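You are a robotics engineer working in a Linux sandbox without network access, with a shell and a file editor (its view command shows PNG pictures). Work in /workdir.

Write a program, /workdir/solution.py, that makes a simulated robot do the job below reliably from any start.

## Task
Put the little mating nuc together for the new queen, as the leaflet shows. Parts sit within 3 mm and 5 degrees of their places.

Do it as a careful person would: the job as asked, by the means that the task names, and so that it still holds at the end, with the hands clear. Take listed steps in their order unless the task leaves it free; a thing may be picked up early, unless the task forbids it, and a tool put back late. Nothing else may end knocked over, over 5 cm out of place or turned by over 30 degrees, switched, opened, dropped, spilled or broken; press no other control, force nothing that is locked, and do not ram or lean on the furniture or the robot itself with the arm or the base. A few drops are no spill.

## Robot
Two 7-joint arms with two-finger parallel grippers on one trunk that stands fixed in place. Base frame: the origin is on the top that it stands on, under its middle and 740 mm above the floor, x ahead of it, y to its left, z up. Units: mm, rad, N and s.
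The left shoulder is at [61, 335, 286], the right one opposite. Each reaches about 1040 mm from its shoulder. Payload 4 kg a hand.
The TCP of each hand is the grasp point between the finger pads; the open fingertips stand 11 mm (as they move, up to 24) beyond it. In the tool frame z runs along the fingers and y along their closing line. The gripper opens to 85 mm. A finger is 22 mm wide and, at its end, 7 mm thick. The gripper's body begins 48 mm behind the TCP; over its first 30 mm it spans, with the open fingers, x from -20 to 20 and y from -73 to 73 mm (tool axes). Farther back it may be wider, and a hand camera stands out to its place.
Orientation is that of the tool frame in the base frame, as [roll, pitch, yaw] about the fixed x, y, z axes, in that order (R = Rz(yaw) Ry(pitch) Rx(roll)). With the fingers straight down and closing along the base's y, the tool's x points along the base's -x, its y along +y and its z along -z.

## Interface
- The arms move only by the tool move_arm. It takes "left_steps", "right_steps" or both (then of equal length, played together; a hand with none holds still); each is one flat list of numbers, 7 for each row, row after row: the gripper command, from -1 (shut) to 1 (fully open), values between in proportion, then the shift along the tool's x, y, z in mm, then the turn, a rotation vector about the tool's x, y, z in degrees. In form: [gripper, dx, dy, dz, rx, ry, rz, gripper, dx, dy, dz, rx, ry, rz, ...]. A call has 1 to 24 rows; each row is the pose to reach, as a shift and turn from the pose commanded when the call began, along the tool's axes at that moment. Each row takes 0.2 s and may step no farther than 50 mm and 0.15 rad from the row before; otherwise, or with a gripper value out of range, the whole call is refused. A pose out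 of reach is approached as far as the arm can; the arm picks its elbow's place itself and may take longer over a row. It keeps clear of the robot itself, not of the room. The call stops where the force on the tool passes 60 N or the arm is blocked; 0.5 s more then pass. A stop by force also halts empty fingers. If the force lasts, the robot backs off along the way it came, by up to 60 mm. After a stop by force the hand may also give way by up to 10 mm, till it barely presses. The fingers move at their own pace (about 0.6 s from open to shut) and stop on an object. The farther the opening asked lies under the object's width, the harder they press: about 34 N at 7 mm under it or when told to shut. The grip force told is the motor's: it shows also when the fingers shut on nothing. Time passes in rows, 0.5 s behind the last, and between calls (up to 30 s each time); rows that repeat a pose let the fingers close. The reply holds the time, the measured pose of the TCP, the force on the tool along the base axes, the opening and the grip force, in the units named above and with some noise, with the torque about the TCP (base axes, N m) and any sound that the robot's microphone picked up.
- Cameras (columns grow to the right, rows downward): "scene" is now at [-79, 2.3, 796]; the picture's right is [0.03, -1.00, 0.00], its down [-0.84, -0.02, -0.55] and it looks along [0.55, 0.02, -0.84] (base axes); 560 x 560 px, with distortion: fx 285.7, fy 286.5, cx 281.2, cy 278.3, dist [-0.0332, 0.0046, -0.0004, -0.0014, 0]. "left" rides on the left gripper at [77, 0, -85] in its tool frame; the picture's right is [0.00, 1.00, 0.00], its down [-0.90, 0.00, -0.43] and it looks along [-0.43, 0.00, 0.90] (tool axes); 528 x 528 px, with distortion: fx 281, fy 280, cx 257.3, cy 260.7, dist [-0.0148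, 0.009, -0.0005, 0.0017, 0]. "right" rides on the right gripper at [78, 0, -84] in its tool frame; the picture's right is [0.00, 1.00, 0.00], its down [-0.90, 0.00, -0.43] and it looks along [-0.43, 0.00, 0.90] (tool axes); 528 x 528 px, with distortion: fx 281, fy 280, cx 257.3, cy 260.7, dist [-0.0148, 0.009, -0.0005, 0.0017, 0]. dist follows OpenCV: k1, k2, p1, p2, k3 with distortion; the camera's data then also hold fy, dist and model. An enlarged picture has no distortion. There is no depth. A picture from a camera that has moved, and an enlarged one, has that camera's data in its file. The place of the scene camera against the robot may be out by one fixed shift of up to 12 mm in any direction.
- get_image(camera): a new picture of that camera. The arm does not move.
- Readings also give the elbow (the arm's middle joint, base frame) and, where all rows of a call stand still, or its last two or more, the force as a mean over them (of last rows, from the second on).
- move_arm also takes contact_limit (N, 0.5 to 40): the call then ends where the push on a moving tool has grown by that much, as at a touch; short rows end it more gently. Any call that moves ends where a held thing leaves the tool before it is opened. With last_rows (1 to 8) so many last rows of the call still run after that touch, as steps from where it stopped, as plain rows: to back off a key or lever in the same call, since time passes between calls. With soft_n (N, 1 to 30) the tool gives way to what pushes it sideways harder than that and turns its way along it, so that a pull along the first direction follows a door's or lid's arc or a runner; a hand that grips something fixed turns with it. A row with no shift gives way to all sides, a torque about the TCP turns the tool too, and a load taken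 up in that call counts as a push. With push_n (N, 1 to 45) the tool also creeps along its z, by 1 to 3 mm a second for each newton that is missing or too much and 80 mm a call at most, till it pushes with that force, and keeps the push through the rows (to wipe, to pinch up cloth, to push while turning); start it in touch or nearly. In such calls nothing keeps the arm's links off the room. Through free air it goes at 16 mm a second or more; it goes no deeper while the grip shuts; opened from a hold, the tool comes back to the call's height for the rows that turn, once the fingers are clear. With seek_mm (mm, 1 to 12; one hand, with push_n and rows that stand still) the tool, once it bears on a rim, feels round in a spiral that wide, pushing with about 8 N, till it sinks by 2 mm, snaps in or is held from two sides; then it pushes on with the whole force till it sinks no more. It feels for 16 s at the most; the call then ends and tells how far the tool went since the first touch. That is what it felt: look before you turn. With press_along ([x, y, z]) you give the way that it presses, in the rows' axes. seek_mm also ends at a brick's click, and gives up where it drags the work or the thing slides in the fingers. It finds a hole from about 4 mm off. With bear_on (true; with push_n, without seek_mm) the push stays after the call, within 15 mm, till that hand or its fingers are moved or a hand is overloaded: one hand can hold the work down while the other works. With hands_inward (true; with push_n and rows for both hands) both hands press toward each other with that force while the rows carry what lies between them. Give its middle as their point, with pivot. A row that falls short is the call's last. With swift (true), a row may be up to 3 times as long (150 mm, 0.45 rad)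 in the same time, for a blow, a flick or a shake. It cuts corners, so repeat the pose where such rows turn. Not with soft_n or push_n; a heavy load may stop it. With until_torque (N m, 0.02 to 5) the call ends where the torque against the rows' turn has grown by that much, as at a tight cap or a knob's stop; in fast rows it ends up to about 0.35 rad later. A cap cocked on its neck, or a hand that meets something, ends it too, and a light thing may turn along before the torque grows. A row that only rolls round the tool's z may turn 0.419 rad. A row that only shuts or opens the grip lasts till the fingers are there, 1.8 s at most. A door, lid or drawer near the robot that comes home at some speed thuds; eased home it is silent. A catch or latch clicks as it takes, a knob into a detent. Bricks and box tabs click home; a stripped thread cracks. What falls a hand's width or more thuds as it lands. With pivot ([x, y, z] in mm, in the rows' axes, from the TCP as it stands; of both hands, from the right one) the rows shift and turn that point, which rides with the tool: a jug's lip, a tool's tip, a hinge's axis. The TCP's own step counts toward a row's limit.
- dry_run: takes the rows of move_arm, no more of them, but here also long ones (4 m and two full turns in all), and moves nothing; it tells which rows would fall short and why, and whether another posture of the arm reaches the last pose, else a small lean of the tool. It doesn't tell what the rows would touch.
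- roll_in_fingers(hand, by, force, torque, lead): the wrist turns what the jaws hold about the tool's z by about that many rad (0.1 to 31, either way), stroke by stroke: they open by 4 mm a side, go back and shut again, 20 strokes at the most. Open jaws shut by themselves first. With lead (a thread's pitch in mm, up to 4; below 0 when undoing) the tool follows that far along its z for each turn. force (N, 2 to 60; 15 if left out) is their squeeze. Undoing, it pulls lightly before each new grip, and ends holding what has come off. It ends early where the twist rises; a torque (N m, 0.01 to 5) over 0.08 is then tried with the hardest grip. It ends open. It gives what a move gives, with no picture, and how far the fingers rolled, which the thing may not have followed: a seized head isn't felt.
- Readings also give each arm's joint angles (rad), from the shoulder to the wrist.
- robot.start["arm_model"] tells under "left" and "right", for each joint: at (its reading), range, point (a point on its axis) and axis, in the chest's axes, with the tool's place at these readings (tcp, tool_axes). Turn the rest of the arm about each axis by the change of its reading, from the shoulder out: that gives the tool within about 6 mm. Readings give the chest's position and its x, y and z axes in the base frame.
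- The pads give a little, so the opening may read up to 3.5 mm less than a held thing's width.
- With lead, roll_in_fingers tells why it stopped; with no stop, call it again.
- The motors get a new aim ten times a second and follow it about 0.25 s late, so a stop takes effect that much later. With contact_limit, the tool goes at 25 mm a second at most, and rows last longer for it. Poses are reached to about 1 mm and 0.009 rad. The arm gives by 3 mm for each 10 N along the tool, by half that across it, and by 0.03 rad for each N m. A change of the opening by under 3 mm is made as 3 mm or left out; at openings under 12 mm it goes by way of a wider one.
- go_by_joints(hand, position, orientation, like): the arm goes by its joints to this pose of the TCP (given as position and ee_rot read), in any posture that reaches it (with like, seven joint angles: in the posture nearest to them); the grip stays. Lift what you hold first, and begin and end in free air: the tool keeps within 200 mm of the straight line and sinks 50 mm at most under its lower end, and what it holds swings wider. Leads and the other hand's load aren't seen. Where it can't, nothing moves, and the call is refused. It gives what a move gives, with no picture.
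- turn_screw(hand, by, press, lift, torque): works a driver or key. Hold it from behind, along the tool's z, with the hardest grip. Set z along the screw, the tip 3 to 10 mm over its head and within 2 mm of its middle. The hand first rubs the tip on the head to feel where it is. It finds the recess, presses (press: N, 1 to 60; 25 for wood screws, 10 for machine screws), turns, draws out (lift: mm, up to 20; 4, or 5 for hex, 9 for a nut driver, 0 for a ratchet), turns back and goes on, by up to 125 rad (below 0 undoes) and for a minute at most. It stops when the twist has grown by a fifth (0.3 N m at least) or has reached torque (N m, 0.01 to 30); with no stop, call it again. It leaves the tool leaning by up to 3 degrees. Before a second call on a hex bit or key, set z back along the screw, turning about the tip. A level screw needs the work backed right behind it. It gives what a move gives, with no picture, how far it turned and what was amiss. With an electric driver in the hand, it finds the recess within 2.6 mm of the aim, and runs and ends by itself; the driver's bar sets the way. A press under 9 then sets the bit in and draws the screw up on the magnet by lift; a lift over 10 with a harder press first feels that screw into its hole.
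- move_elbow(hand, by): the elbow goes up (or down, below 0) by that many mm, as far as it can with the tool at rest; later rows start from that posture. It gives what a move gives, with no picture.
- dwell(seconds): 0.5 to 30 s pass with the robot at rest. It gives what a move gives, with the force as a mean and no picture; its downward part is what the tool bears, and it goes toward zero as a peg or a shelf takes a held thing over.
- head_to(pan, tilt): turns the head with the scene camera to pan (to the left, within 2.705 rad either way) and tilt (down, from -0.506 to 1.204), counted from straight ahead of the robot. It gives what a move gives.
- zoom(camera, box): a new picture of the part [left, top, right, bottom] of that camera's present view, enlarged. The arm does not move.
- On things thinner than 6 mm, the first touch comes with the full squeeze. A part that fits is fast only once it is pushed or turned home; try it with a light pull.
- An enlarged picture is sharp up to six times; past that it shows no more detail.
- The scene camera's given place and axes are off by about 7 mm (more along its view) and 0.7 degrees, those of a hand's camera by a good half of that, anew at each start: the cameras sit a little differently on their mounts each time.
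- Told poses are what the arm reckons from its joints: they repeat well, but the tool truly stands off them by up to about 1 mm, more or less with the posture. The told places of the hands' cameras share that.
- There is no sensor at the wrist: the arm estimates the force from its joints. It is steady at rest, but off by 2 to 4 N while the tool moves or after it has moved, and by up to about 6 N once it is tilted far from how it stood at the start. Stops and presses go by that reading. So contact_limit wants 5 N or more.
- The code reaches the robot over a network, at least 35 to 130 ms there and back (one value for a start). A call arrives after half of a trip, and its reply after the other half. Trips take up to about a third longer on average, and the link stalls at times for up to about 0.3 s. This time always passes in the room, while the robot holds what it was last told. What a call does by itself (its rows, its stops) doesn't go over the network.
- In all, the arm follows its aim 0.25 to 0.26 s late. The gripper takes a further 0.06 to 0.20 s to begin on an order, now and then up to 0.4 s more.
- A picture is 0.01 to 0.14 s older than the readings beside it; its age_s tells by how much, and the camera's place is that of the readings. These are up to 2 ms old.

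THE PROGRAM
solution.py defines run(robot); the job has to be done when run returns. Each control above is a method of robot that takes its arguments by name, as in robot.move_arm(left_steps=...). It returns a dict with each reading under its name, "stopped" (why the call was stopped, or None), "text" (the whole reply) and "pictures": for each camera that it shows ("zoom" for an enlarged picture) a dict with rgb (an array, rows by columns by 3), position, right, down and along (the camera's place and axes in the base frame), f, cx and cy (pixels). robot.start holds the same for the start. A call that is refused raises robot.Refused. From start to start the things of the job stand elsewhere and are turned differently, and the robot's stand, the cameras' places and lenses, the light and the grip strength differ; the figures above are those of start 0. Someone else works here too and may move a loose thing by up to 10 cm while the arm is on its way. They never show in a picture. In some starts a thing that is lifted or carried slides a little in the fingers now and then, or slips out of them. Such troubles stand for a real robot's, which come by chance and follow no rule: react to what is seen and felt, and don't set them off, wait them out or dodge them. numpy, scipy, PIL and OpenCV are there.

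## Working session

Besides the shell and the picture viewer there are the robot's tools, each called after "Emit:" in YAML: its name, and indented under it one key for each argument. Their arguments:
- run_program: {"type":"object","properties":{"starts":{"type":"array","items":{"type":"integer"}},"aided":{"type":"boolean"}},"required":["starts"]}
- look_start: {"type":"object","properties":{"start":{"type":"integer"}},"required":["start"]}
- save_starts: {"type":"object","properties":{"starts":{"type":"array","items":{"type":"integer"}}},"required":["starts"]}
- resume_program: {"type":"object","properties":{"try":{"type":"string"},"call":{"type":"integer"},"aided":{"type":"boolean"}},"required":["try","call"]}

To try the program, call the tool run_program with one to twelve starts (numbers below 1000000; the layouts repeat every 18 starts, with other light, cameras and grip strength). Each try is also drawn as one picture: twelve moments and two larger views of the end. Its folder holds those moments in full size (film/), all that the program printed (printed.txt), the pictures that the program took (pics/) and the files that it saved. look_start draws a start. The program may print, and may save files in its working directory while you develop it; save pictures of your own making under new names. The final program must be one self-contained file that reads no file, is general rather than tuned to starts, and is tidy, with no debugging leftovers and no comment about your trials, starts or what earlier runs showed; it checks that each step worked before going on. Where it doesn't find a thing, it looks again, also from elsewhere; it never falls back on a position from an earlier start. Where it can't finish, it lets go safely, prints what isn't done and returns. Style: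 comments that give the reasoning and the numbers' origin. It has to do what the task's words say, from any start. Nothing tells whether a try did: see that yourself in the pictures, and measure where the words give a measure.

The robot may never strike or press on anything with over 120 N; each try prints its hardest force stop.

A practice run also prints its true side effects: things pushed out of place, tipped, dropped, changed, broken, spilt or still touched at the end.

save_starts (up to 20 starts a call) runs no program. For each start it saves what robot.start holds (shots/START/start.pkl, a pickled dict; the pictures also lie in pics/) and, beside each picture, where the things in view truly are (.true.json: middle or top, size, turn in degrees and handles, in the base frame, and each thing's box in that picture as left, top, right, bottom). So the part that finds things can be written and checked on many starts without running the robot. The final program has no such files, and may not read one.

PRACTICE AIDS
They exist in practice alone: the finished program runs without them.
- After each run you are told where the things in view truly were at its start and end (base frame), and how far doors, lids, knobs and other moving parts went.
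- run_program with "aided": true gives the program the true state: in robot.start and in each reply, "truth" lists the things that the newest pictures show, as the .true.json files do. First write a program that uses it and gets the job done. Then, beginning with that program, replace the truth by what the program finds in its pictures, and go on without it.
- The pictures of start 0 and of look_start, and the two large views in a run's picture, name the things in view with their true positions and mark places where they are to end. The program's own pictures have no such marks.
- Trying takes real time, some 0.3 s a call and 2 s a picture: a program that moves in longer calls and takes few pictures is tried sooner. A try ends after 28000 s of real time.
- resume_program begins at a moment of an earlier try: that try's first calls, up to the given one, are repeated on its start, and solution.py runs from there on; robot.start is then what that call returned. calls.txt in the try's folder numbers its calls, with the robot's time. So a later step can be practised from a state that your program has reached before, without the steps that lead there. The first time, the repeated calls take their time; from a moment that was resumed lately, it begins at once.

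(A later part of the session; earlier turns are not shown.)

Emit:
run_program:
  starts: [161,162,163,164,165,166,167,168,169,170,171,172]

```text
start 161: the program ran to its end; ended at 548 s after 331 calls; force stops 0; side effects: none; picture: runs/029_start161/film.png
truly, at the start (base frame, mm): nuc body middle [391.0, 3.0, 63.0], turned -104.0 degrees; queen excluder middle [540.0, -348.0, 52.0], turned 90.0 degrees; fondant feeder middle [400.0, -306.0, 46.0], turned 119.0 degrees; comb frame middle [540.0, -175.0, 48.0], turned 90.0 degrees; comb frame middle [540.0, -233.0, 48.0], turned 90.0 degrees; comb frame middle [540.0, -291.0, 48.0], turned 90.0 degrees; entrance slide middle [607.0, -115.0, 17.0], turned 106.0 degrees; vent slide middle [525.0, -9.0, 12.0], turned 147.0 degrees; crown board middle [553.0, 275.0, 28.0], turned 90.0 degrees; cell plug middle [585.0, 50.0, 28.0], turned 90.0 degrees; feed hole cork middle [585.0, 118.0, 33.0], turned 90.0 degrees; nuc roof middle [387.0, 275.0, 36.0], turned 90.0 degrees; nuc board middle [465.0, 0.0, 16.0], turned 90.0 degrees; nuc leaflet middle [158.0, -35.0, 133.0], turned 90.0 degrees
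truly, at the end (base frame, mm): nuc body middle [391.0, 3.0, 63.0], turned -103.0 degrees; queen excluder middle [389.0, -24.0, 64.0], turned 77.0 degrees; fondant feeder middle [381.0, -60.0, 58.0], turned 77.0 degrees; comb frame middle [412.0, 73.0, 67.0], turned 77.0 degrees; comb frame middle [403.0, 37.0, 67.0], turned 77.0 degrees; comb frame middle [396.0, 1.0, 67.0], turned 76.0 degrees; entrance slide middle [327.0, 68.0, 54.0], turned -103.0 degrees; vent slide middle [304.0, -26.0, 54.0], turned -103.0 degrees; crown board middle [396.0, 2.0, 117.0], turned -104.0 degrees; cell plug middle [399.0, 19.0, 109.0], turned 76.0 degrees; feed hole cork middle [380.0, -60.0, 114.0], turned 85.0 degrees; nuc roof middle [396.0, 2.0, 133.0], turned 76.0 degrees; red t-shirt middle [182.0, 466.0, 32.0], its own corners (two of the hem, then the upper outer ends) [[261.0, 470.0, 1.0], [189.0, 462.0, 1.0], [133.0, 564.0, 1.0], [237.0, 389.0, 1.0]], the middle of its top edge [98.0, 488.0, 5.0], 20% lying open
The queen excluder is in.
The feeder is in.
The comb frame is in.
The comb frame is in.
The comb frame is in.
The vent slide is in.
The entrance slide is in.
Trying again: the crown board has left the fingers
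The crown board is in.
The cork is in.
The cell plug is in.
The roof is in.
The nuc is put together.

start 162: the program ran to its end; ended at 577 s after 350 calls; force stops 0; side effects: none; picture: runs/029_start162/film.png
truly, at the start (base frame, mm): nuc body middle [438.0, 57.0, 63.0], turned 45.0 degrees; queen excluder middle [277.0, -275.0, 52.0], turned 45.0 degrees; fondant feeder middle [211.0, -114.0, 46.0], turned 69.0 degrees; comb frame middle [400.0, -152.0, 48.0], turned 45.0 degrees; comb frame middle [359.0, -193.0, 48.0], turned 45.0 degrees; comb frame middle [317.0, -234.0, 48.0], turned 45.0 degrees; entrance slide middle [525.0, -157.0, 7.0], turned 33.0 degrees; vent slide middle [540.0, -24.0, 13.0], turned -34.0 degrees; crown board middle [727.0, 157.0, 28.0], turned 45.0 degrees; cell plug middle [590.0, -25.0, 28.0], turned 45.0 degrees; feed hole cork middle [639.0, 23.0, 33.0], turned 45.0 degrees; nuc roof middle [637.0, 296.0, 36.0], turned 41.0 degrees; nuc leaflet middle [279.0, 272.0, 133.0], turned 37.0 degrees; nuc board middle [470.0, 25.0, 16.0], turned 45.0 degrees
truly, at the end (base frame, mm): nuc body middle [438.0, 57.0, 63.0], turned 45.0 degrees; queen excluder middle [453.0, 79.0, 64.0], turned 45.0 degrees; fondant feeder middle [481.0, 105.0, 58.0], turned 45.0 degrees; comb frame middle [384.0, 10.0, 67.0], turned 45.0 degrees; comb frame middle [410.0, 34.0, 67.0], turned 45.0 degrees; comb frame middle [435.0, 61.0, 67.0], turned 45.0 degrees; entrance slide middle [459.0, -31.0, 54.0], turned 45.0 degrees; vent slide middle [526.0, 36.0, 54.0], turned 45.0 degrees; crown board middle [435.0, 60.0, 117.0], turned 45.0 degrees; cell plug middle [422.0, 48.0, 109.0], turned 45.0 degrees;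 feed hole cork middle [480.0, 104.0, 114.0], turned 45.0 degrees; nuc roof middle [435.0, 59.0, 133.0], turned 45.0 degrees; nuc leaflet middle [279.0, 272.0, 133.0], turned 37.0 degrees; red t-shirt middle [599.0, 554.0, 32.0], its own corners (two of the hem, then the upper outer ends) [[659.0, 502.0, 1.0], [601.0, 546.0, 1.0], [634.0, 659.0, 1.0], [584.0, 461.0, 1.0]], the middle of its top edge [556.0, 629.0, 5.0], 20% lying open
The queen excluder is in.
The feeder is in.
The comb frame is in.
Trying again: the comb frame has left the fingers
The comb frame is in.
The comb frame is in.
Trying again: the vent slide has left the fingers
The vent slide is in.
The entrance slide is in.
The crown board is in.
The cork is in.
The cell plug is in.
The roof is in.
The nuc is put together.

start 163: the program ran to its end; ended at 443 s after 293 calls; force stops 0; side effects: none; picture: runs/029_start163/film.png
truly, at the start (base frame, mm): nuc body middle [503.0, 34.0, 63.0], turned 45.0 degrees; queen excluder middle [277.0, -275.0, 52.0], turned 45.0 degrees; fondant feeder middle [178.0, -113.0, 46.0], turned -58.0 degrees; comb frame middle [400.0, -152.0, 48.0], turned 45.0 degrees; comb frame middle [359.0, -193.0, 48.0], turned 45.0 degrees; comb frame middle [318.0, -234.0, 48.0], turned 45.0 degrees; entrance slide middle [492.0, -132.0, 46.0], turned 45.0 degrees; vent slide middle [545.0, -79.0, 46.0], turned 45.0 degrees; crown board middle [727.0, 157.0, 28.0], turned 45.0 degrees; cell plug middle [590.0, -25.0, 28.0], turned 45.0 degrees; feed hole cork middle [639.0, 23.0, 33.0], turned 45.0 degrees; nuc roof middle [609.0, 274.0, 36.0], turned 45.0 degrees; nuc leaflet middle [306.0, 272.0, 133.0], turned 46.0 degrees; nuc board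 middle [470.0, 25.0, 16.0], turned 45.0 degrees
truly, at the end (base frame, mm): nuc body middle [504.0, 34.0, 63.0], turned 45.0 degrees; queen excluder middle [519.0, 55.0, 64.0], turned 45.0 degrees; fondant feeder middle [545.0, 81.0, 58.0], turned -135.0 degrees; comb frame middle [450.0, -14.0, 67.0], turned 45.0 degrees; comb frame middle [475.0, 12.0, 67.0], turned 45.0 degrees; comb frame middle [501.0, 37.0, 67.0], turned 45.0 degrees; entrance slide middle [525.0, -55.0, 54.0], turned 45.0 degrees; vent slide middle [593.0, 14.0, 54.0], turned 45.0 degrees; crown board middle [501.0, 35.0, 117.0], turned 45.0 degrees; nuc roof middle [501.0, 35.0, 133.0], turned 45.0 degrees; nuc leaflet middle [306.0, 272.0, 133.0], turned 46.0 degrees; red t-shirt middle [599.0, 554.0, 32.0], its own corners (two of the hem, then the upper outer ends) [[658.0, 502.0, 1.0], [601.0, 546.0, 1.0], [634.0, 659.0, 1.0], [584.0, 461.0, 1.0]], the middle of its top edge [556.0, 629.0, 5.0], 20% lying open
The queen excluder is in.
The feeder is in.
The comb frame is in.
The comb frame is in.
The comb frame is in.
The vent slide is in.
The entrance slide is in.
The crown board is in.
The cork is in.
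The cell plug is in.
The roof is in.
The nuc is put together.

start 164: the program ran to its end; ended at 521 s after 322 calls; force stops 0; side effects: none; picture: runs/029_start164/film.png
truly, at the start (base frame, mm): nuc body middle [421.0, 95.0, 63.0], turned 56.0 degrees; queen excluder middle [277.0, -275.0, 52.0], turned 45.0 degrees; fondant feeder middle [211.0, -122.0, 46.0], turned -136.0 degrees; comb frame middle [400.0, -152.0, 48.0], turned 45.0 degrees; comb frame middle [359.0, -193.0, 48.0], turned 45.0 degrees; comb frame middle [317.0, -234.0, 48.0], turned 45.0 degrees; entrance slide middle [329.0, -67.0, 12.0], turned 145.0 degrees; vent slide middle [503.0, -47.0, 17.0], turned 159.0 degrees; crown board middle [727.0, 157.0, 28.0], turned 45.0 degrees; cell plug middle [564.0, 7.0, 19.0], turned 46.0 degrees; feed hole cork middle [639.0, 23.0, 33.0], turned 45.0 degrees; nuc roof middle [610.0, 274.0, 36.0], turned 45.0 degrees; nuc leaflet middle [232.0, 258.0, 133.0], turned 43.0 degrees; nuc board middle [470.0, 25.0, 16.0], turned 45.0 degrees
truly, at the end (base frame, mm): nuc body middle [421.0, 95.0, 63.0], turned 56.0 degrees; queen excluder middle [432.0, 119.0, 64.0], turned 56.0 degrees; fondant feeder middle [453.0, 149.0, 58.0], turned -124.0 degrees; comb frame middle [378.0, 38.0, 67.0], turned 56.0 degrees; comb frame middle [398.0, 67.0, 67.0], turned 56.0 degrees; comb frame middle [417.0, 97.0, 67.0], turned 56.0 degrees; entrance slide middle [458.0, 11.0, 54.0], turned 56.0 degrees; vent slide middle [512.0, 91.0, 54.0], turned 56.0 degrees; crown board middle [418.0, 97.0, 117.0], turned 56.0 degrees; cell plug middle [409.0, 82.0, 109.0], turned 23.0 degrees; feed hole cork middle [453.0, 149.0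, 114.0], turned 55.0 degrees; nuc roof middle [418.0, 97.0, 133.0], turned 56.0 degrees; nuc leaflet middle [232.0, 258.0, 133.0], turned 43.0 degrees; red t-shirt middle [599.0, 554.0, 32.0], its own corners (two of the hem, then the upper outer ends) [[659.0, 502.0, 1.0], [601.0, 546.0, 1.0], [634.0, 659.0, 1.0], [584.0, 461.0, 1.0]], the middle of its top edge [556.0, 629.0, 5.0], 20% lying open
The queen excluder is in.
The feeder is in.
The comb frame is in.
The comb frame is in.
The comb frame is in.
The vent slide is in.
The entrance slide is in.
The crown board is in.
The cork is in.
The cell plug is in.
The roof is in.
The nuc is put together.

start 165: the program ran to its end; ended at 463 s after 289 calls; force stops 0; side effects: none; picture: runs/029_start165/film.png
truly, at the start (base frame, mm): nuc body middle [386.0, -45.0, 63.0], turned 157.0 degrees; queen excluder middle [699.0, -218.0, 52.0], turned 135.0 degrees; fondant feeder middle [517.0, -254.0, 46.0], turned -25.0 degrees; comb frame middle [576.0, -95.0, 48.0], turned 135.0 degrees; comb frame middle [617.0, -136.0, 48.0], turned 135.0 degrees; comb frame middle [658.0, -177.0, 48.0], turned 135.0 degrees; entrance slide middle [579.0, 22.0, 13.0], turned 84.0 degrees; vent slide middle [503.0, 51.0, 46.0], turned 135.0 degrees; crown board middle [267.0, 232.0, 28.0], turned 135.0 degrees; cell plug middle [449.0, 96.0, 28.0], turned 135.0 degrees; feed hole cork middle [401.0, 144.0, 33.0], turned 135.0 degrees; nuc roof middle [150.0, 115.0, 36.0], turned 135.0 degrees; nuc board middle [400.0, -25.0, 16.0], turned 135.0 degrees; nuc leaflet middle [196.0, -227.0, 133.0], turned 136.0 degrees
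truly, at the end (base frame, mm): nuc body middle [386.0, -45.0, 63.0], turned 157.0 degrees; queen excluder middle [360.0, -39.0, 64.0], turned 157.0 degrees; fondant feeder middle [325.0, -24.0, 58.0], turned -22.0 degrees; comb frame middle [451.0, -77.0, 67.0], turned -23.0 degrees; comb frame middle [417.0, -62.0, 67.0], turned 158.0 degrees; comb frame middle [384.0, -48.0, 67.0], turned 157.0 degrees; entrance slide middle [460.0, 8.0, 54.0], turned 157.0 degrees; vent slide middle [372.0, 45.0, 54.0], turned 157.0 degrees; crown board middle [384.0, -48.0, 117.0], turned 157.0 degrees; cell plug middle [400.0, -55.0, 109.0], turned 127.0 degrees; feed hole cork middle [326.0, -24.0, 114.0], turned 128.0 degrees; nuc roof middle [384.0, -49.0, 133.0], turned 157.0 degrees; nuc leaflet middle [196.0, -227.0, 133.0], turned 136.0 degrees
The queen excluder is in.
The feeder is in.
The comb frame is in.
The comb frame is in.
The comb frame is in.
The vent slide is in.
The entrance slide is in.
The crown board is in.
The cork is in.
The cell plug is in.
The roof is in.
The nuc is put together.

start 166: the program ran to its end; ended at 521 s after 306 calls; force stops 0; side effects: none; picture: runs/029_start166/film.png
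truly, at the start (base frame, mm): nuc body middle [442.0, 76.0, 63.0], turned 45.0 degrees; queen excluder middle [283.0, -257.0, 52.0], turned 45.0 degrees; fondant feeder middle [189.0, -154.0, 46.0], turned 100.0 degrees; comb frame middle [405.0, -134.0, 48.0], turned 45.0 degrees; comb frame middle [364.0, -175.0, 48.0], turned 45.0 degrees; comb frame middle [323.0, -216.0, 48.0], turned 45.0 degrees; entrance slide middle [426.0, -241.0, 7.0], turned 12.0 degrees; vent slide middle [512.0, -21.0, 12.0], turned -10.0 degrees; crown board middle [730.0, 177.0, 28.0], turned 45.0 degrees; cell plug middle [560.0, 18.0, 26.0], turned -86.0 degrees; feed hole cork middle [643.0, 43.0, 33.0], turned 45.0 degrees; nuc roof middle [612.0, 294.0, 36.0], turned 45.0 degrees; nuc leaflet middle [223.0, 230.0, 133.0], turned 51.0 degrees; nuc board middle [474.0, 43.0, 16.0], turned 45.0 degrees
truly, at the end (base frame, mm): nuc body middle [442.0, 76.0, 63.0], turned 45.0 degrees; queen excluder middle [458.0, 97.0, 64.0], turned -135.0 degrees; fondant feeder middle [482.0, 123.0, 58.0], turned 45.0 degrees; comb frame middle [388.0, 28.0, 67.0], turned 45.0 degrees; comb frame middle [414.0, 53.0, 67.0], turned 45.0 degrees; comb frame middle [438.0, 80.0, 67.0], turned 45.0 degrees; entrance slide middle [463.0, -13.0, 54.0], turned 45.0 degrees; vent slide middle [530.0, 55.0, 54.0], turned 45.0 degrees; crown board middle [438.0, 78.0, 117.0], turned 46.0 degrees; cell plug middle [427.0, 66.0, 109.0], turned -73.0 degrees; feed hole cork middle [483.0, 123.0, 114.0], turned 46.0 degrees; nuc roof middle [440.0, 78.0, 133.0], turned 45.0 degrees; red t-shirt middle [599.0, 554.0, 32.0], its own corners (two of the hem, then the upper outer ends) [[659.0, 502.0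, 1.0], [601.0, 546.0, 1.0], [634.0, 659.0, 1.0], [584.0, 461.0, 1.0]], the middle of its top edge [556.0, 629.0, 5.0], 20% lying open; nuc leaflet middle [223.0, 230.0, 133.0], turned 51.0 degrees
The queen excluder is in.
The feeder is in.
The comb frame is in.
The comb frame is in.
The comb frame is in.
The vent slide is in.
The entrance slide is in.
The crown board is in.
The cork is in.
The cell plug is in.
The roof is in.
The nuc is put together.

start 167: the program ran to its end; ended at 505 s after 315 calls; force stops 0; side effects: none; picture: runs/029_start167/film.png
truly, at the start (base frame, mm): nuc body middle [438.0, 57.0, 63.0], turned 45.0 degrees; queen excluder middle [277.0, -275.0, 52.0], turned 45.0 degrees; fondant feeder middle [139.0, -83.0, 46.0], turned 38.0 degrees; comb frame middle [400.0, -152.0, 48.0], turned 45.0 degrees; comb frame middle [359.0, -193.0, 48.0], turned 45.0 degrees; comb frame middle [317.0, -234.0, 48.0], turned 45.0 degrees; entrance slide middle [346.0, -344.0, 7.0], turned 112.0 degrees; vent slide middle [503.0, -33.0, 18.0], turned 51.0 degrees; crown board middle [727.0, 157.0, 28.0], turned 45.0 degrees; cell plug middle [590.0, -25.0, 28.0], turned 45.0 degrees; feed hole cork middle [639.0, 23.0, 33.0], turned 45.0 degrees; nuc roof middle [610.0, 274.0, 36.0], turned 45.0 degrees; nuc leaflet middle [267.0, 280.0, 133.0], turned 52.0 degrees; nuc board middle [470.0, 25.0, 16.0], turned 45.0 degrees
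truly, at the end (base frame, mm): nuc body middle [438.0, 57.0, 63.0], turned 45.0 degrees; queen excluder middle [454.0, 78.0, 64.0], turned 45.0 degrees; fondant feeder middle [480.0, 104.0, 58.0], turned 45.0 degrees; comb frame middle [385.0, 9.0, 67.0], turned 45.0 degrees; comb frame middle [411.0, 35.0, 67.0], turned 45.0 degrees; comb frame middle [436.0, 60.0, 67.0], turned 45.0 degrees; entrance slide middle [458.0, -32.0, 54.0], turned 45.0 degrees; vent slide middle [526.0, 36.0, 54.0], turned 45.0 degrees; crown board middle [435.0, 60.0, 117.0], turned 45.0 degrees; cell plug middle [423.0, 48.0, 109.0], turned 46.0 degrees; feed hole cork middle [479.0, 104.0, 114.0], turned 45.0 degrees; nuc roof middle [436.0, 58.0, 133.0], turned 45.0 degrees; nuc leaflet middle [267.0, 280.0, 133.0], turned 52.0 degrees; red t-shirt middle [599.0, 554.0, 32.0], its own corners (two of the hem, then the upper outer ends) [[659.0, 502.0, 1.0], [601.0, 546.0, 1.0], [634.0, 659.0, 1.0], [584.0, 461.0, 1.0]], the middle of its top edge [556.0, 629.0, 5.0], 20% lying open
The queen excluder is in.
The feeder is in.
The comb frame is in.
The comb frame is in.
The comb frame is in.
The vent slide is in.
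The entrance slide is in.
The crown board is in.
The cork is in.
The cell plug is in.
The roof is in.
The nuc is put together.

start 168: the program ran to its end; ended at 495 s after 315 calls; force stops 0; side effects: none; picture: runs/029_start168/film.png
truly, at the start (base frame, mm): nuc body middle [450.0, 55.0, 63.0], turned 47.0 degrees; queen excluder middle [303.0, -283.0, 52.0], turned 47.0 degrees; fondant feeder middle [186.0, -152.0, 46.0], turned 33.0 degrees; comb frame middle [421.0, -156.0, 48.0], turned 47.0 degrees; comb frame middle [382.0, -198.0, 48.0], turned 47.0 degrees; comb frame middle [342.0, -241.0, 48.0], turned 47.0 degrees; entrance slide middle [339.0, -89.0, 12.0], turned 23.0 degrees; vent slide middle [489.0, -63.0, 15.0], turned 6.0 degrees; crown board middle [735.0, 167.0, 28.0], turned 47.0 degrees; cell plug middle [544.0, -46.0, 26.0], turned -27.0 degrees; feed hole cork middle [652.0, 29.0, 33.0], turned 47.0 degrees; nuc roof middle [668.0, 324.0, 36.0], turned -128.0 degrees; nuc leaflet middle [217.0, 205.0, 133.0], turned 40.0 degrees; nuc board middle [484.0, 24.0, 16.0], turned 47.0 degrees
truly, at the end (base frame, mm): nuc body middle [450.0, 55.0, 63.0], turned 47.0 degrees; fondant feeder middle [490.0, 102.0, 58.0], turned 47.0 degrees; comb frame middle [399.0, 5.0, 67.0], turned 48.0 degrees; comb frame middle [423.0, 32.0, 67.0], turned 47.0 degrees; entrance slide middle [475.0, -32.0, 54.0], turned 47.0 degrees; vent slide middle [540.0, 37.0, 54.0], turned 47.0 degrees; crown board middle [447.0, 57.0, 117.0], turned 47.0 degrees; cell plug middle [436.0, 44.0, 109.0], turned -19.0 degrees; feed hole cork middle [490.0, 104.0, 114.0], turned 48.0 degrees; nuc roof middle [448.0, 58.0, 133.0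], turned -132.0 degrees; red t-shirt middle [599.0, 554.0, 32.0], its own corners (two of the hem, then the upper outer ends) [[658.0, 502.0, 1.0], [601.0, 546.0, 1.0], [634.0, 659.0, 1.0], [584.0, 461.0, 1.0]], the middle of its top edge [556.0, 629.0, 5.0], 20% lying open; nuc leaflet middle [217.0, 205.0, 133.0], turned 40.0 degrees
The queen excluder is in.
The feeder is in.
The comb frame is in.
The comb frame is in.
The comb frame is in.
The vent slide is in.
The entrance slide is in.
The crown board is in.
The cork is in.
The cell plug is in.
The roof is in.
The nuc is put together.

start 169: the program ran to its end; ended at 528 s after 326 calls; force stops 0; side effects: none; picture: runs/029_start169/film.png
truly, at the start (base frame, mm): nuc body middle [419.0, 0.0, 63.0], turned 90.0 degrees; queen excluder middle [540.0, -348.0, 52.0], turned 90.0 degrees; fondant feeder middle [379.0, -372.0, 46.0], turned -117.0 degrees; comb frame middle [540.0, -175.0, 48.0], turned 90.0 degrees; comb frame middle [540.0, -233.0, 48.0], turned 90.0 degrees; comb frame middle [540.0, -291.0, 48.0], turned 90.0 degrees; entrance slide middle [591.0, -95.0, 46.0], turned 90.0 degrees; vent slide middle [546.0, 10.0, 22.0], turned -19.0 degrees; crown board middle [553.0, 275.0, 28.0], turned 90.0 degrees; cell plug middle [530.0, 97.0, 26.0], turned -128.0 degrees; feed hole cork middle [585.0, 118.0, 33.0], turned 90.0 degrees; nuc roof middle [387.0, 275.0, 36.0], turned 90.0 degrees; nuc leaflet middle [163.0, -47.0, 133.0], turned 88.0 degrees; nuc board middle [465.0, 0.0, 16.0], turned 90.0 degrees
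truly, at the end (base frame, mm): nuc body middle [419.0, 0.0, 63.0], turned 90.0 degrees; queen excluder middle [416.0, 25.0, 64.0], turned 90.0 degrees; comb frame middle [415.0, -72.0, 67.0], turned 90.0 degrees; comb frame middle [416.0, -36.0, 67.0], turned 90.0 degrees; comb frame middle [416.0, 0.0, 67.0], turned 91.0 degrees; entrance slide middle [497.0, -48.0, 54.0], turned 90.0 degrees; vent slide middle [497.0, 48.0, 54.0], turned 90.0 degrees; crown board middle [415.0, -1.0, 117.0], turned 90.0 degrees; cell plug middle [415.0, -18.0, 109.0], turned -120.0 degrees; feed hole cork middle [416.0, 63.0, 114.0], turned 80.0 degrees; nuc roof middle [415.0, 0.0, 133.0], turned 90.0 degrees; red t-shirt middle [182.0, 466.0, 32.0], its own corners (two of the hem, then the upper outer ends) [[261.0, 470.0, 1.0], [189.0, 462.0, 1.0], [133.0, 564.0, 1.0], [237.0, 389.0, 1.0]], the middle of its top edge [98.0, 488.0, 5.0], 20% lying open
The queen excluder is in.
Trying again: the feeder has left the fingers
The feeder is in.
The comb frame is in.
The comb frame is in.
The comb frame is in.
Trying again: the vent slide can't be put in as it was held
The vent slide is in.
The entrance slide is in.
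The crown board is in.
The cork is in.
The cell plug is in.
The roof is in.
The nuc is put together.

start 170: the program ran to its end; ended at 607 s after 350 calls; force stops 0; side effects: none; picture: runs/029_start170/film.png
truly, at the start (base frame, mm): nuc body middle [438.0, 57.0, 63.0], turned 45.0 degrees; queen excluder middle [277.0, -275.0, 52.0], turned 45.0 degrees; fondant feeder middle [166.0, -129.0, 46.0], turned -53.0 degrees; comb frame middle [400.0, -152.0, 48.0], turned 45.0 degrees; comb frame middle [359.0, -193.0, 48.0], turned 45.0 degrees; comb frame middle [317.0, -234.0, 48.0], turned 45.0 degrees; entrance slide middle [484.0, -188.0, 7.0], turned 103.0 degrees; vent slide middle [498.0, -64.0, 20.0], turned 165.0 degrees; crown board middle [727.0, 157.0, 28.0], turned 45.0 degrees; cell plug middle [537.0, -6.0, 26.0], turned 170.0 degrees; feed hole cork middle [639.0, 23.0, 33.0], turned 45.0 degrees; nuc roof middle [610.0, 274.0, 36.0], turned 45.0 degrees; nuc board middle [470.0, 25.0, 16.0], turned 45.0 degrees; nuc leaflet middle [196.0, 209.0, 133.0], turned 38.0 degrees
truly, at the end (base frame, mm): nuc body middle [438.0, 57.0, 63.0], turned 45.0 degrees; comb frame middle [384.0, 9.0, 67.0], turned 45.0 degrees; comb frame middle [410.0, 34.0, 67.0], turned 45.0 degrees; entrance slide middle [459.0, -31.0, 54.0], turned 45.0 degrees; vent slide middle [527.0, 37.0, 54.0], turned 45.0 degrees; crown board middle [435.0, 59.0, 117.0], turned 45.0 degrees; cell plug middle [423.0, 47.0, 109.0], turned 156.0 degrees; feed hole cork middle [480.0, 104.0, 114.0], turned 44.0 degrees; nuc roof middle [435.0, 58.0, 133.0], turned 45.0 degrees; red t-shirt middle [599.0, 554.0, 32.0], its own corners (two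 of the hem, then the upper outer ends) [[659.0, 502.0, 1.0], [601.0, 546.0, 1.0], [634.0, 659.0, 1.0], [584.0, 461.0, 1.0]], the middle of its top edge [556.0, 629.0, 5.0], 20% lying open; nuc leaflet middle [196.0, 209.0, 133.0], turned 38.0 degrees
Trying again: the queen excluder has left the fingers
The queen excluder is in.
The feeder is in.
The comb frame is in.
The comb frame is in.
The comb frame is in.
The vent slide is in.
The entrance slide is in.
The crown board is in.
The cork is in.
The cell plug is in.
The roof is in.
The nuc is put together.

start 171: the program ran to its end; ended at 550 s after 322 calls; force stops 0; side effects: none; picture: runs/029_start171/film.png
truly, at the start (base frame, mm): nuc body middle [419.0, 100.0, 63.0], turned 90.0 degrees; queen excluder middle [540.0, -248.0, 52.0], turned 90.0 degrees; fondant feeder middle [374.0, -213.0, 46.0], turned -172.0 degrees; comb frame middle [540.0, -75.0, 48.0], turned 90.0 degrees; comb frame middle [540.0, -133.0, 48.0], turned 90.0 degrees; comb frame middle [540.0, -191.0, 48.0], turned 90.0 degrees; entrance slide middle [424.0, -85.0, 12.0], turned -71.0 degrees; vent slide middle [538.0, 108.0, 12.0], turned 2.0 degrees; crown board middle [553.0, 375.0, 28.0], turned 90.0 degrees; cell plug middle [520.0, 168.0, 26.0], turned -38.0 degrees; feed hole cork middle [585.0, 218.0, 33.0], turned 90.0 degrees; nuc roof middle [395.0, 382.0, 36.0], turned 93.0 degrees; nuc board middle [465.0, 100.0, 16.0], turned 90.0 degrees; nuc leaflet middle [178.0, 19.0, 133.0], turned 86.0 degrees
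truly, at the end (base frame, mm): nuc body middle [419.0, 100.0, 63.0], turned 90.0 degrees; comb frame middle [415.0, 29.0, 67.0], turned 90.0 degrees; comb frame middle [414.0, 63.0, 67.0], turned 90.0 degrees; entrance slide middle [497.0, 52.0, 54.0], turned 90.0 degrees; vent slide middle [497.0, 149.0, 54.0], turned 90.0 degrees; crown board middle [415.0, 99.0, 117.0], turned 90.0 degrees; cell plug middle [416.0, 81.0, 109.0], turned -37.0 degrees; feed hole cork middle [415.0, 162.0, 114.0], turned 89.0 degrees; nuc roof middle [416.0, 99.0, 133.0], turned 90.0 degrees; red t-shirt middle [182.0, 566.0, 32.0], its own corners (two of the hem, then the upper outer ends) [[261.0, 570.0, 1.0], [189.0, 562.0, 1.0], [133.0, 664.0, 1.0], [237.0, 489.0, 1.0]], the middle of its top edge [98.0, 588.0, 5.0], 20% lying open
The queen excluder is in.
The feeder is in.
The comb frame is in.
The comb frame is in.
The comb frame is in.
The vent slide is in.
The entrance slide is in.
The crown board is in.
The cork is in.
The cell plug is in.
The roof is in.
The nuc is put together.

start 172: the program ran to its end; ended at 468 s after 308 calls; force stops 0; side effects: none; picture: runs/029_start172/film.png
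truly, at the start (base frame, mm): nuc body middle [438.0, 57.0, 63.0], turned 45.0 degrees; queen excluder middle [277.0, -275.0, 52.0], turned 45.0 degrees; fondant feeder middle [167.0, -34.0, 44.0], turned 49.0 degrees; comb frame middle [400.0, -152.0, 48.0], turned 45.0 degrees; comb frame middle [359.0, -193.0, 48.0], turned 45.0 degrees; comb frame middle [318.0, -234.0, 48.0], turned 45.0 degrees; entrance slide middle [327.0, -106.0, 12.0], turned -49.0 degrees; vent slide middle [545.0, -79.0, 46.0], turned 45.0 degrees; crown board middle [727.0, 157.0, 28.0], turned 45.0 degrees; cell plug middle [549.0, 1.0, 26.0], turned -12.0 degrees; feed hole cork middle [639.0, 23.0, 33.0], turned 45.0 degrees; nuc roof middle [609.0, 274.0, 36.0], turned 45.0 degrees; nuc leaflet middle [281.0, 246.0, 133.0], turned 45.0 degrees; nuc board middle [470.0, 25.0, 16.0], turned 45.0 degrees
truly, at the end (base frame, mm): nuc body middle [438.0, 57.0, 63.0], turned 45.0 degrees; comb frame middle [384.0, 10.0, 67.0], turned 45.0 degrees; comb frame middle [410.0, 34.0, 67.0], turned 45.0 degrees; entrance slide middle [459.0, -31.0, 54.0], turned 45.0 degrees; vent slide middle [526.0, 36.0, 54.0], turned 45.0 degrees; crown board middle [435.0, 60.0, 117.0], turned 45.0 degrees; cell plug middle [423.0, 47.0, 109.0], turned -13.0 degrees; feed hole cork middle [480.0, 104.0, 114.0], turned 45.0 degrees; nuc roof middle [435.0, 59.0, 133.0], turned 45.0 degrees; nuc leaflet middle [281.0, 246.0, 133.0], turned 45.0 degrees; red t-shirt middle [599.0, 554.0, 32.0], its own corners (two of the hem, then the upper outer ends) [[658.0, 502.0, 1.0], [601.0, 546.0, 1.0], [634.0, 659.0, 1.0], [584.0, 461.0, 1.0]], the middle of its top edge [556.0, 629.0, 5.0], 20% lying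 open
The queen excluder is in.
The feeder is in.
The comb frame is in.
The comb frame is in.
The comb frame is in.
The vent slide is in.
The entrance slide is in.
The crown board is in.
The cork is in.
The cell plug is in.
Trying again: the roof has left the fingers
The roof is in.
The nuc is put together.
```

```bash
cd /workdir && cat chk.py && python chk.py <<'E'
161 391 3 -103.4;e 389 -24 64 77;f 381 -60 58 77;c 412 73 67 77;c 403 37 67 77;c 396 1 67 76;r 327 68 54 -103;g 304 -26 54 -103;b 396 2 117 -104;p 399 19 109 76;k 380 -60 114 85;o 396 2 133 76
162 438 57 45;e 453 79 64 45;f 481 105 58 45;c 384 10 67 45;c 410 34 67 45;c 435 61 67 45;r 459 -31 54 45;g 526 36 54 45;b 435 60 117 45;p 422 48 109 45;k 480 104 114 45;o 435 59 133 45
163 504 34 45;e 519 55 64 45;f 545 81 58 -135;c 450 -14 67 45;c 475 12 67 45;c 501 37 67 45;r 525 -55 54 45;g 593 14 54 45;b 501 35 117 45;o 501 35 133 45
164 421 95 56;e 432 119 64 56;f 453 149 58 -124;c 378 38 67 56;c 398 67 67 56;c 417 97 67 56;r 458 11 54 56;g 512 91 54 56;b 418 97 117 56;p 409 82 109 23;k 453 149 114 55;o 418 97 133 56
165 386 -45 157;e 360 -39 64 157;f 325 -24 58 -22;c 451 -77 67 -23;c 417 -62 67 158;c 384 -48 67 157;r 460 8 54 157;g 372 45 54 157;b 384 -48 117 157;p 400 -55 109 127;k 326 -24 114 128;o 384 -49 133 157
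166 442 76 45;e 458 97 64 -135;f 482 123 58 45;c 388 28 67 45;c 414 53 67 45;c 438 80 67 45;r 463 -13 54 45;g 530 55 54 45;b 438 78 117 46;p 427 66 109 -73;k 483 123 114 46;o 440 78 133 45
167 438 57 45;e 454 78 64 45;f 480 104 58 45;c 385 9 67 45;c 411 35 67 45;c 436 60 67 45;r 458 -32 54 45;g 526 36 54 45;b 435 60 117 45;p 423 48 109 46;k 479 104 114 45;o 436 58 133 45
168 450 55 47;f 490 102 58 47;c 399 5 67 48;c 423 32 67 47;r 475 -32 54 47;g 540 37 54 47;b 447 57 117 47;p 436 44 109 -19;k 490 104 114 48;o 448 58 133 -132
169 419 0 90;e 416 25 64 90;c 415 -72 67 90;c 416 -36 67 90;c 416 0 67 91;r 497 -48 54 90;g 497 48 54 90;b 415 -1 117 90;p 415 -18 109 -120;k 416 63 114 80;o 415 0 133 90
170 438 57 45;c 384 9 67 45;c 410 34 67 45;r 459 -31 54 45;g 527 37 54 45;b 435 59 117 45;p 423 47 109 156;k 480 104 114 44;o 435 58 133 45
171 419 100 90;c 415 29 67 90;c 414 63 67 90;r 497 52 54 90;g 497 149 54 90;b 415 99 117 90;p 416 81 109 -37;k 415 162 114 89;o 416 99 133 90
172 438 57 45;c 384 10 67 45;c 410 34 67 45;r 459 -31 54 45;g 526 36 54 45;b 435 60 117 45;p 423 47 109 -13;k 480 104 114 45;o 435 59 133 45
E
ls runs/029_start170
```

```text
# stdin lines: start bx by bturn ; kind x y z turn ; ...   -> error against the seat (mm, deg)
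import sys,numpy as np
S=dict(e=[(26.1,0,64)],f=[(63.1,0,58)],c=[(-72,0,67),(-36,0,67),(0,0,67)],r=[(-48,-80.7,54)],g=[(48,-80.7,54)],b=[(0,0,117)],p=[(-18,0,109)],k=[(63,0,114)],o=[(0,0,133)])
for l in sys.stdin:
    a=[x.split() for x in l.split(';')]; n,bx,by,bt=map(float,a[0]); t=np.radians(bt); R=np.array([[np.cos(t),-np.sin(t)],[np.sin(t),np.cos(t)]]); o=np.array([bx,by])+R@(0,3.8); out=[]
    for k,*v in a[1:]:
        x,y,z,tn=map(float,v); p=np.r_[R.T@((x,y)-o),z]; d=min(np.linalg.norm(p-s) for s in S[k]); m=360 if k in 'rgb' else 180
        out.append('%s %.1f'%(k,d)+('' if k in 'pk' else '/%d'%abs((tn-bt+m/2)%m-m/2)))
    print(int(n),' '.join(out))
161 e 0.8/0 f 1.2/0 c 1.0/0 c 0.1/0 c 1.7/0 r 0.6/0 g 1.1/0 b 1.3/0 p 0.6 k 0.8 o 1.3/0
162 e 1.2/0 f 1.3/0 c 1.3/0 c 0.3/0 c 1.3/0 r 0.6/0 g 0.6/0 b 0.4/0 p 1.2 k 0.3 o 0.8/0
163 e 0.8/0 f 1.0/0 c 0.5/0 c 1.2/0 c 0.4/0 r 0.9/0 g 0.8/0 b 1.7/0 o 1.7/0
164 e 0.5/0 f 0.5/0 c 0.7/0 c 0.4/0 c 0.9/0 r 1.2/0 g 0.9/0 b 0.2/0 p 1.2 k 0.4 o 0.2/0
165 e 0.9/0 f 1.4/1 c 0.4/0 c 0.9/1 c 0.7/0 r 1.0/0 g 0.5/0 b 0.7/0 p 1.2 k 0.5 o 0.7/0
166 e 0.3/0 f 2.0/0 c 0.5/0 c 0.3/0 c 1.9/0 r 0.9/0 g 0.6/0 b 1.5/1 p 0.4 k 0.9 o 1.0/0
167 e 0.3/0 f 0.3/0 c 0.6/0 c 1.4/0 c 0.8/0 r 0.8/0 g 0.6/0 b 0.4/0 p 1.1 k 0.9 o 1.8/0
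168 f 1.8/0 c 0.9/1 c 0.8/0 r 1.6/0 g 1.2/0 b 0.6/0 p 1.1 k 0.4 o 0.9/1
169 e 1.4/0 c 0.2/0 c 0.8/0 c 0.8/1 r 1.1/0 g 1.1/0 b 1.0/0 p 0.2 k 0.8 o 0.2/0
170 c 0.5/0 c 0.3/0 r 0.6/0 g 0.8/0 b 0.8/0 p 0.4 k 0.3 o 1.7/0
171 c 1.0/0 c 1.6/0 r 1.1/0 g 1.5/0 b 1.0/0 p 1.3 k 1.0 o 1.3/0
172 c 1.3/0 c 0.3/0 r 0.6/0 g 0.6/0 b 0.4/0 p 0.4 k 0.3 o 0.8/0
calls.txt
film
film.png
pics
printed.txt
solution.py
```

View /workdir/runs/029_start170/film.png

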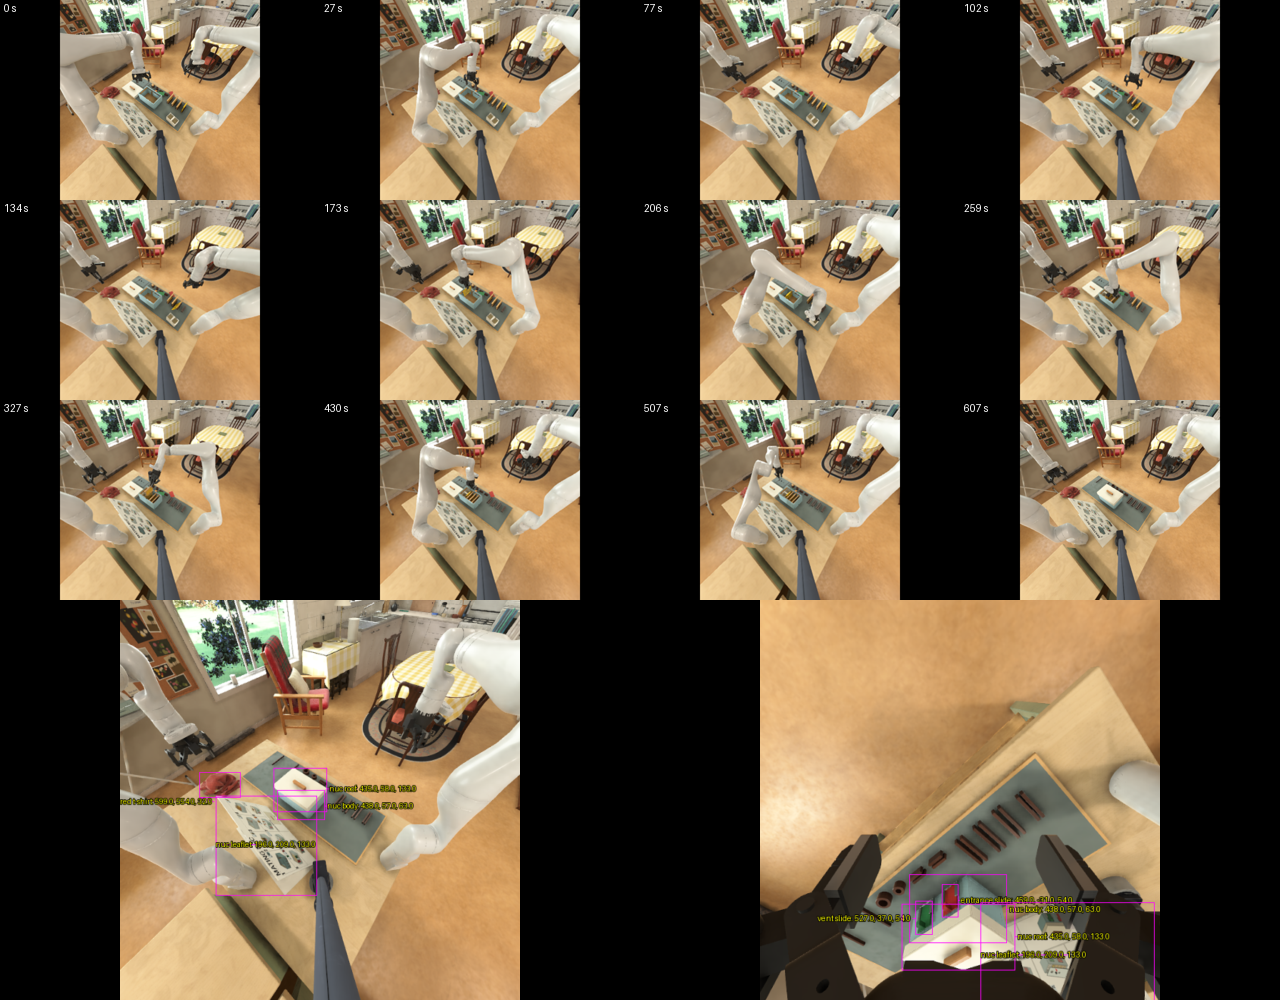

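```bash
cd /workdir && ls runs/029_start170/pics | wc -l; ls runs/029_start170/pics | tail -8; head -5 runs/029_start170/calls.txt | cut -c1-200; cat runs/029_start170/printed.txt | head -5; cat runs/029_start170/pics/$(ls runs/029_start170/pics | grep json | tail -1) | head -c 600; grep -n "^class\|^def \|    def " src/c_view.py src/b_parts.py src/a_geo.py | cut -c1-120
```

```text
246
380_zoom.json
380_zoom.png
381_zoom.json
381_zoom.png
385_zoom.json
385_zoom.png
388_zoom.json
388_zoom.png
1 1.0 s move_arm
2 2.0 s move_arm
3 6.7 s move_arm
4 10.8 s move_arm
5 13.2 s move_arm
Trying again: the queen excluder has left the fingers
The queen excluder is in.
The feeder is in.
The comb frame is in.
The comb frame is in.
{"position": [382.3, 5.6, 305.5], "right": [-0.712, 0.7021, -0.0033], "down": [0.6339, 0.6448, 0.4271], "along": [0.302, 0.3021, -0.9042], "f": 278.4, "cx": 258.6, "cy": 260.3, "age_s": 0.028}src/c_view.py:3:class Thing:
src/c_view.py:6:    def __init__(self, shape, T=None, holder=None, slack=0):
src/c_view.py:12:    def held(self):
src/c_view.py:15:    def frame(self, tools=None):
src/c_view.py:18:    def place(self, tools=None):
src/c_view.py:22:class Camera:
src/c_view.py:25:    def __init__(self, name):
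src/c_view.py:29:def sample(image, pixels):
src/c_view.py:34:def likeness(tints, numbers):
src/c_view.py:43:def covered(eye, points, things, tools, balls=None, inset=0.15):
src/c_view.py:47:    def passes(centres, radii):
src/c_view.py:60:class View:
src/c_view.py:63:    def __init__(self, picture, camera, tools=None, openings=None, balls=None):
src/c_view.py:77:    def T(self):
src/c_view.py:80:    def project(self, points):
src/c_view.py:86:    def contains(self, pixels):
src/c_view.py:89:    def rays(self, pixels):
src/c_view.py:94:    def smooth(self):
src/c_view.py:98:    def slopes(self):
src/c_view.py:102:    def tints(self, pixels=None):
src/c_view.py:107:    def grippers(self):
src/c_view.py:110:    def hidden(self, thing, points, things):
src/c_view.py:119:    def outline(self, thing, others):
src/c_view.py:136:    def skin_tints(self, thing, others):
src/c_view.py:152:class Match:
src/c_view.py:155:    def __init__(self, view, thing, others, reach):
src/c_view.py:184:    def right_colours(self, T, depth):
src/c_view.py:201:    def misses(self, spread):
src/c_view.py:210:    def gradients(self):
src/c_view.py:223:def fit(views, things, others=(), reaches=(6, 3, 1.5), priors=None, cameras=()):
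src/c_view.py:266:def agreement(views, thing, others=(), within=0.8):
src/c_view.py:276:def own_edges(views, thing, others, A, B):
src/b_parts.py:27:def prism(ring, axis, a, b, colour=None):
src/b_parts.py:32:def body_shape():
src/b_parts.py:49:def board_shape():
src/b_parts.py:61:def slide_shape(colour):
src/b_parts.py:90:def fingertip(opening):
src/b_parts.py:100:def gripper_shape(opening, whole=True):
src/b_parts.py:119:def gripper_probes(opening):
src/a_geo.py:7:def unit(v):
src/a_geo.py:12:def pose(p=(0, 0, 0), R=None):
src/a_geo.py:20:def rot(vector):
src/a_geo.py:24:def rotvec(R):
src/a_geo.py:28:def turn(axis, degrees):
src/a_geo.py:32:def shift(x=0.0, y=0.0, z=0.0):
src/a_geo.py:36:def inv(T):
src/a_geo.py:40:def apply(T, points):
src/a_geo.py:44:def angle(A, B):
src/a_geo.py:49:def apart(A, B):
src/a_geo.py:53:def heading(T):
src/a_geo.py:57:def tilt(T):
src/a_geo.py:61:def nudged(T, step):
src/a_geo.py:66:def step_between(A, B):
src/a_geo.py:70:def even_directions(count):
src/a_geo.py:80:class Solid:
src/a_geo.py:83:    def __init__(self, low, high, colour, round_=False):
src/a_geo.py:94:    def edges(self):
src/a_geo.py:103:    def skin(self, gap):
src/a_geo.py:105:        def spread(length):
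src/a_geo.py:132:def box(x0, x1, y0, y1, z0, z1, colour=None):
src/a_geo.py:137:def cone(r0, r1, z0, z1, colour=None, x=0.0, y=0.0, sides=24):
src/a_geo.py:143:class Shape:
src/a_geo.py:150:    def __init__(self, solids, gap=3.0, holes=(), clear=False, hollows=()):
src/a_geo.py:161:    def distances(self, points):
src/a_geo.py:165:    def distance(self, points):
src/a_geo.py:169:    def entries(self, starts, ends, inset=0.0):
src/a_geo.py:179:    def hides(self, eye, points, inset=0.15):
src/a_geo.py:183:    def colour_on(self, starts, ends):
src/a_geo.py:190:    def edges(self):
src/a_geo.py:214:    def skin(self):
src/a_geo.py:223:    def spots(self):
src/a_geo.py:231:    def hull(self):
src/a_geo.py:236:    def probes(self):
src/a_geo.py:242:    def rests(self):
```

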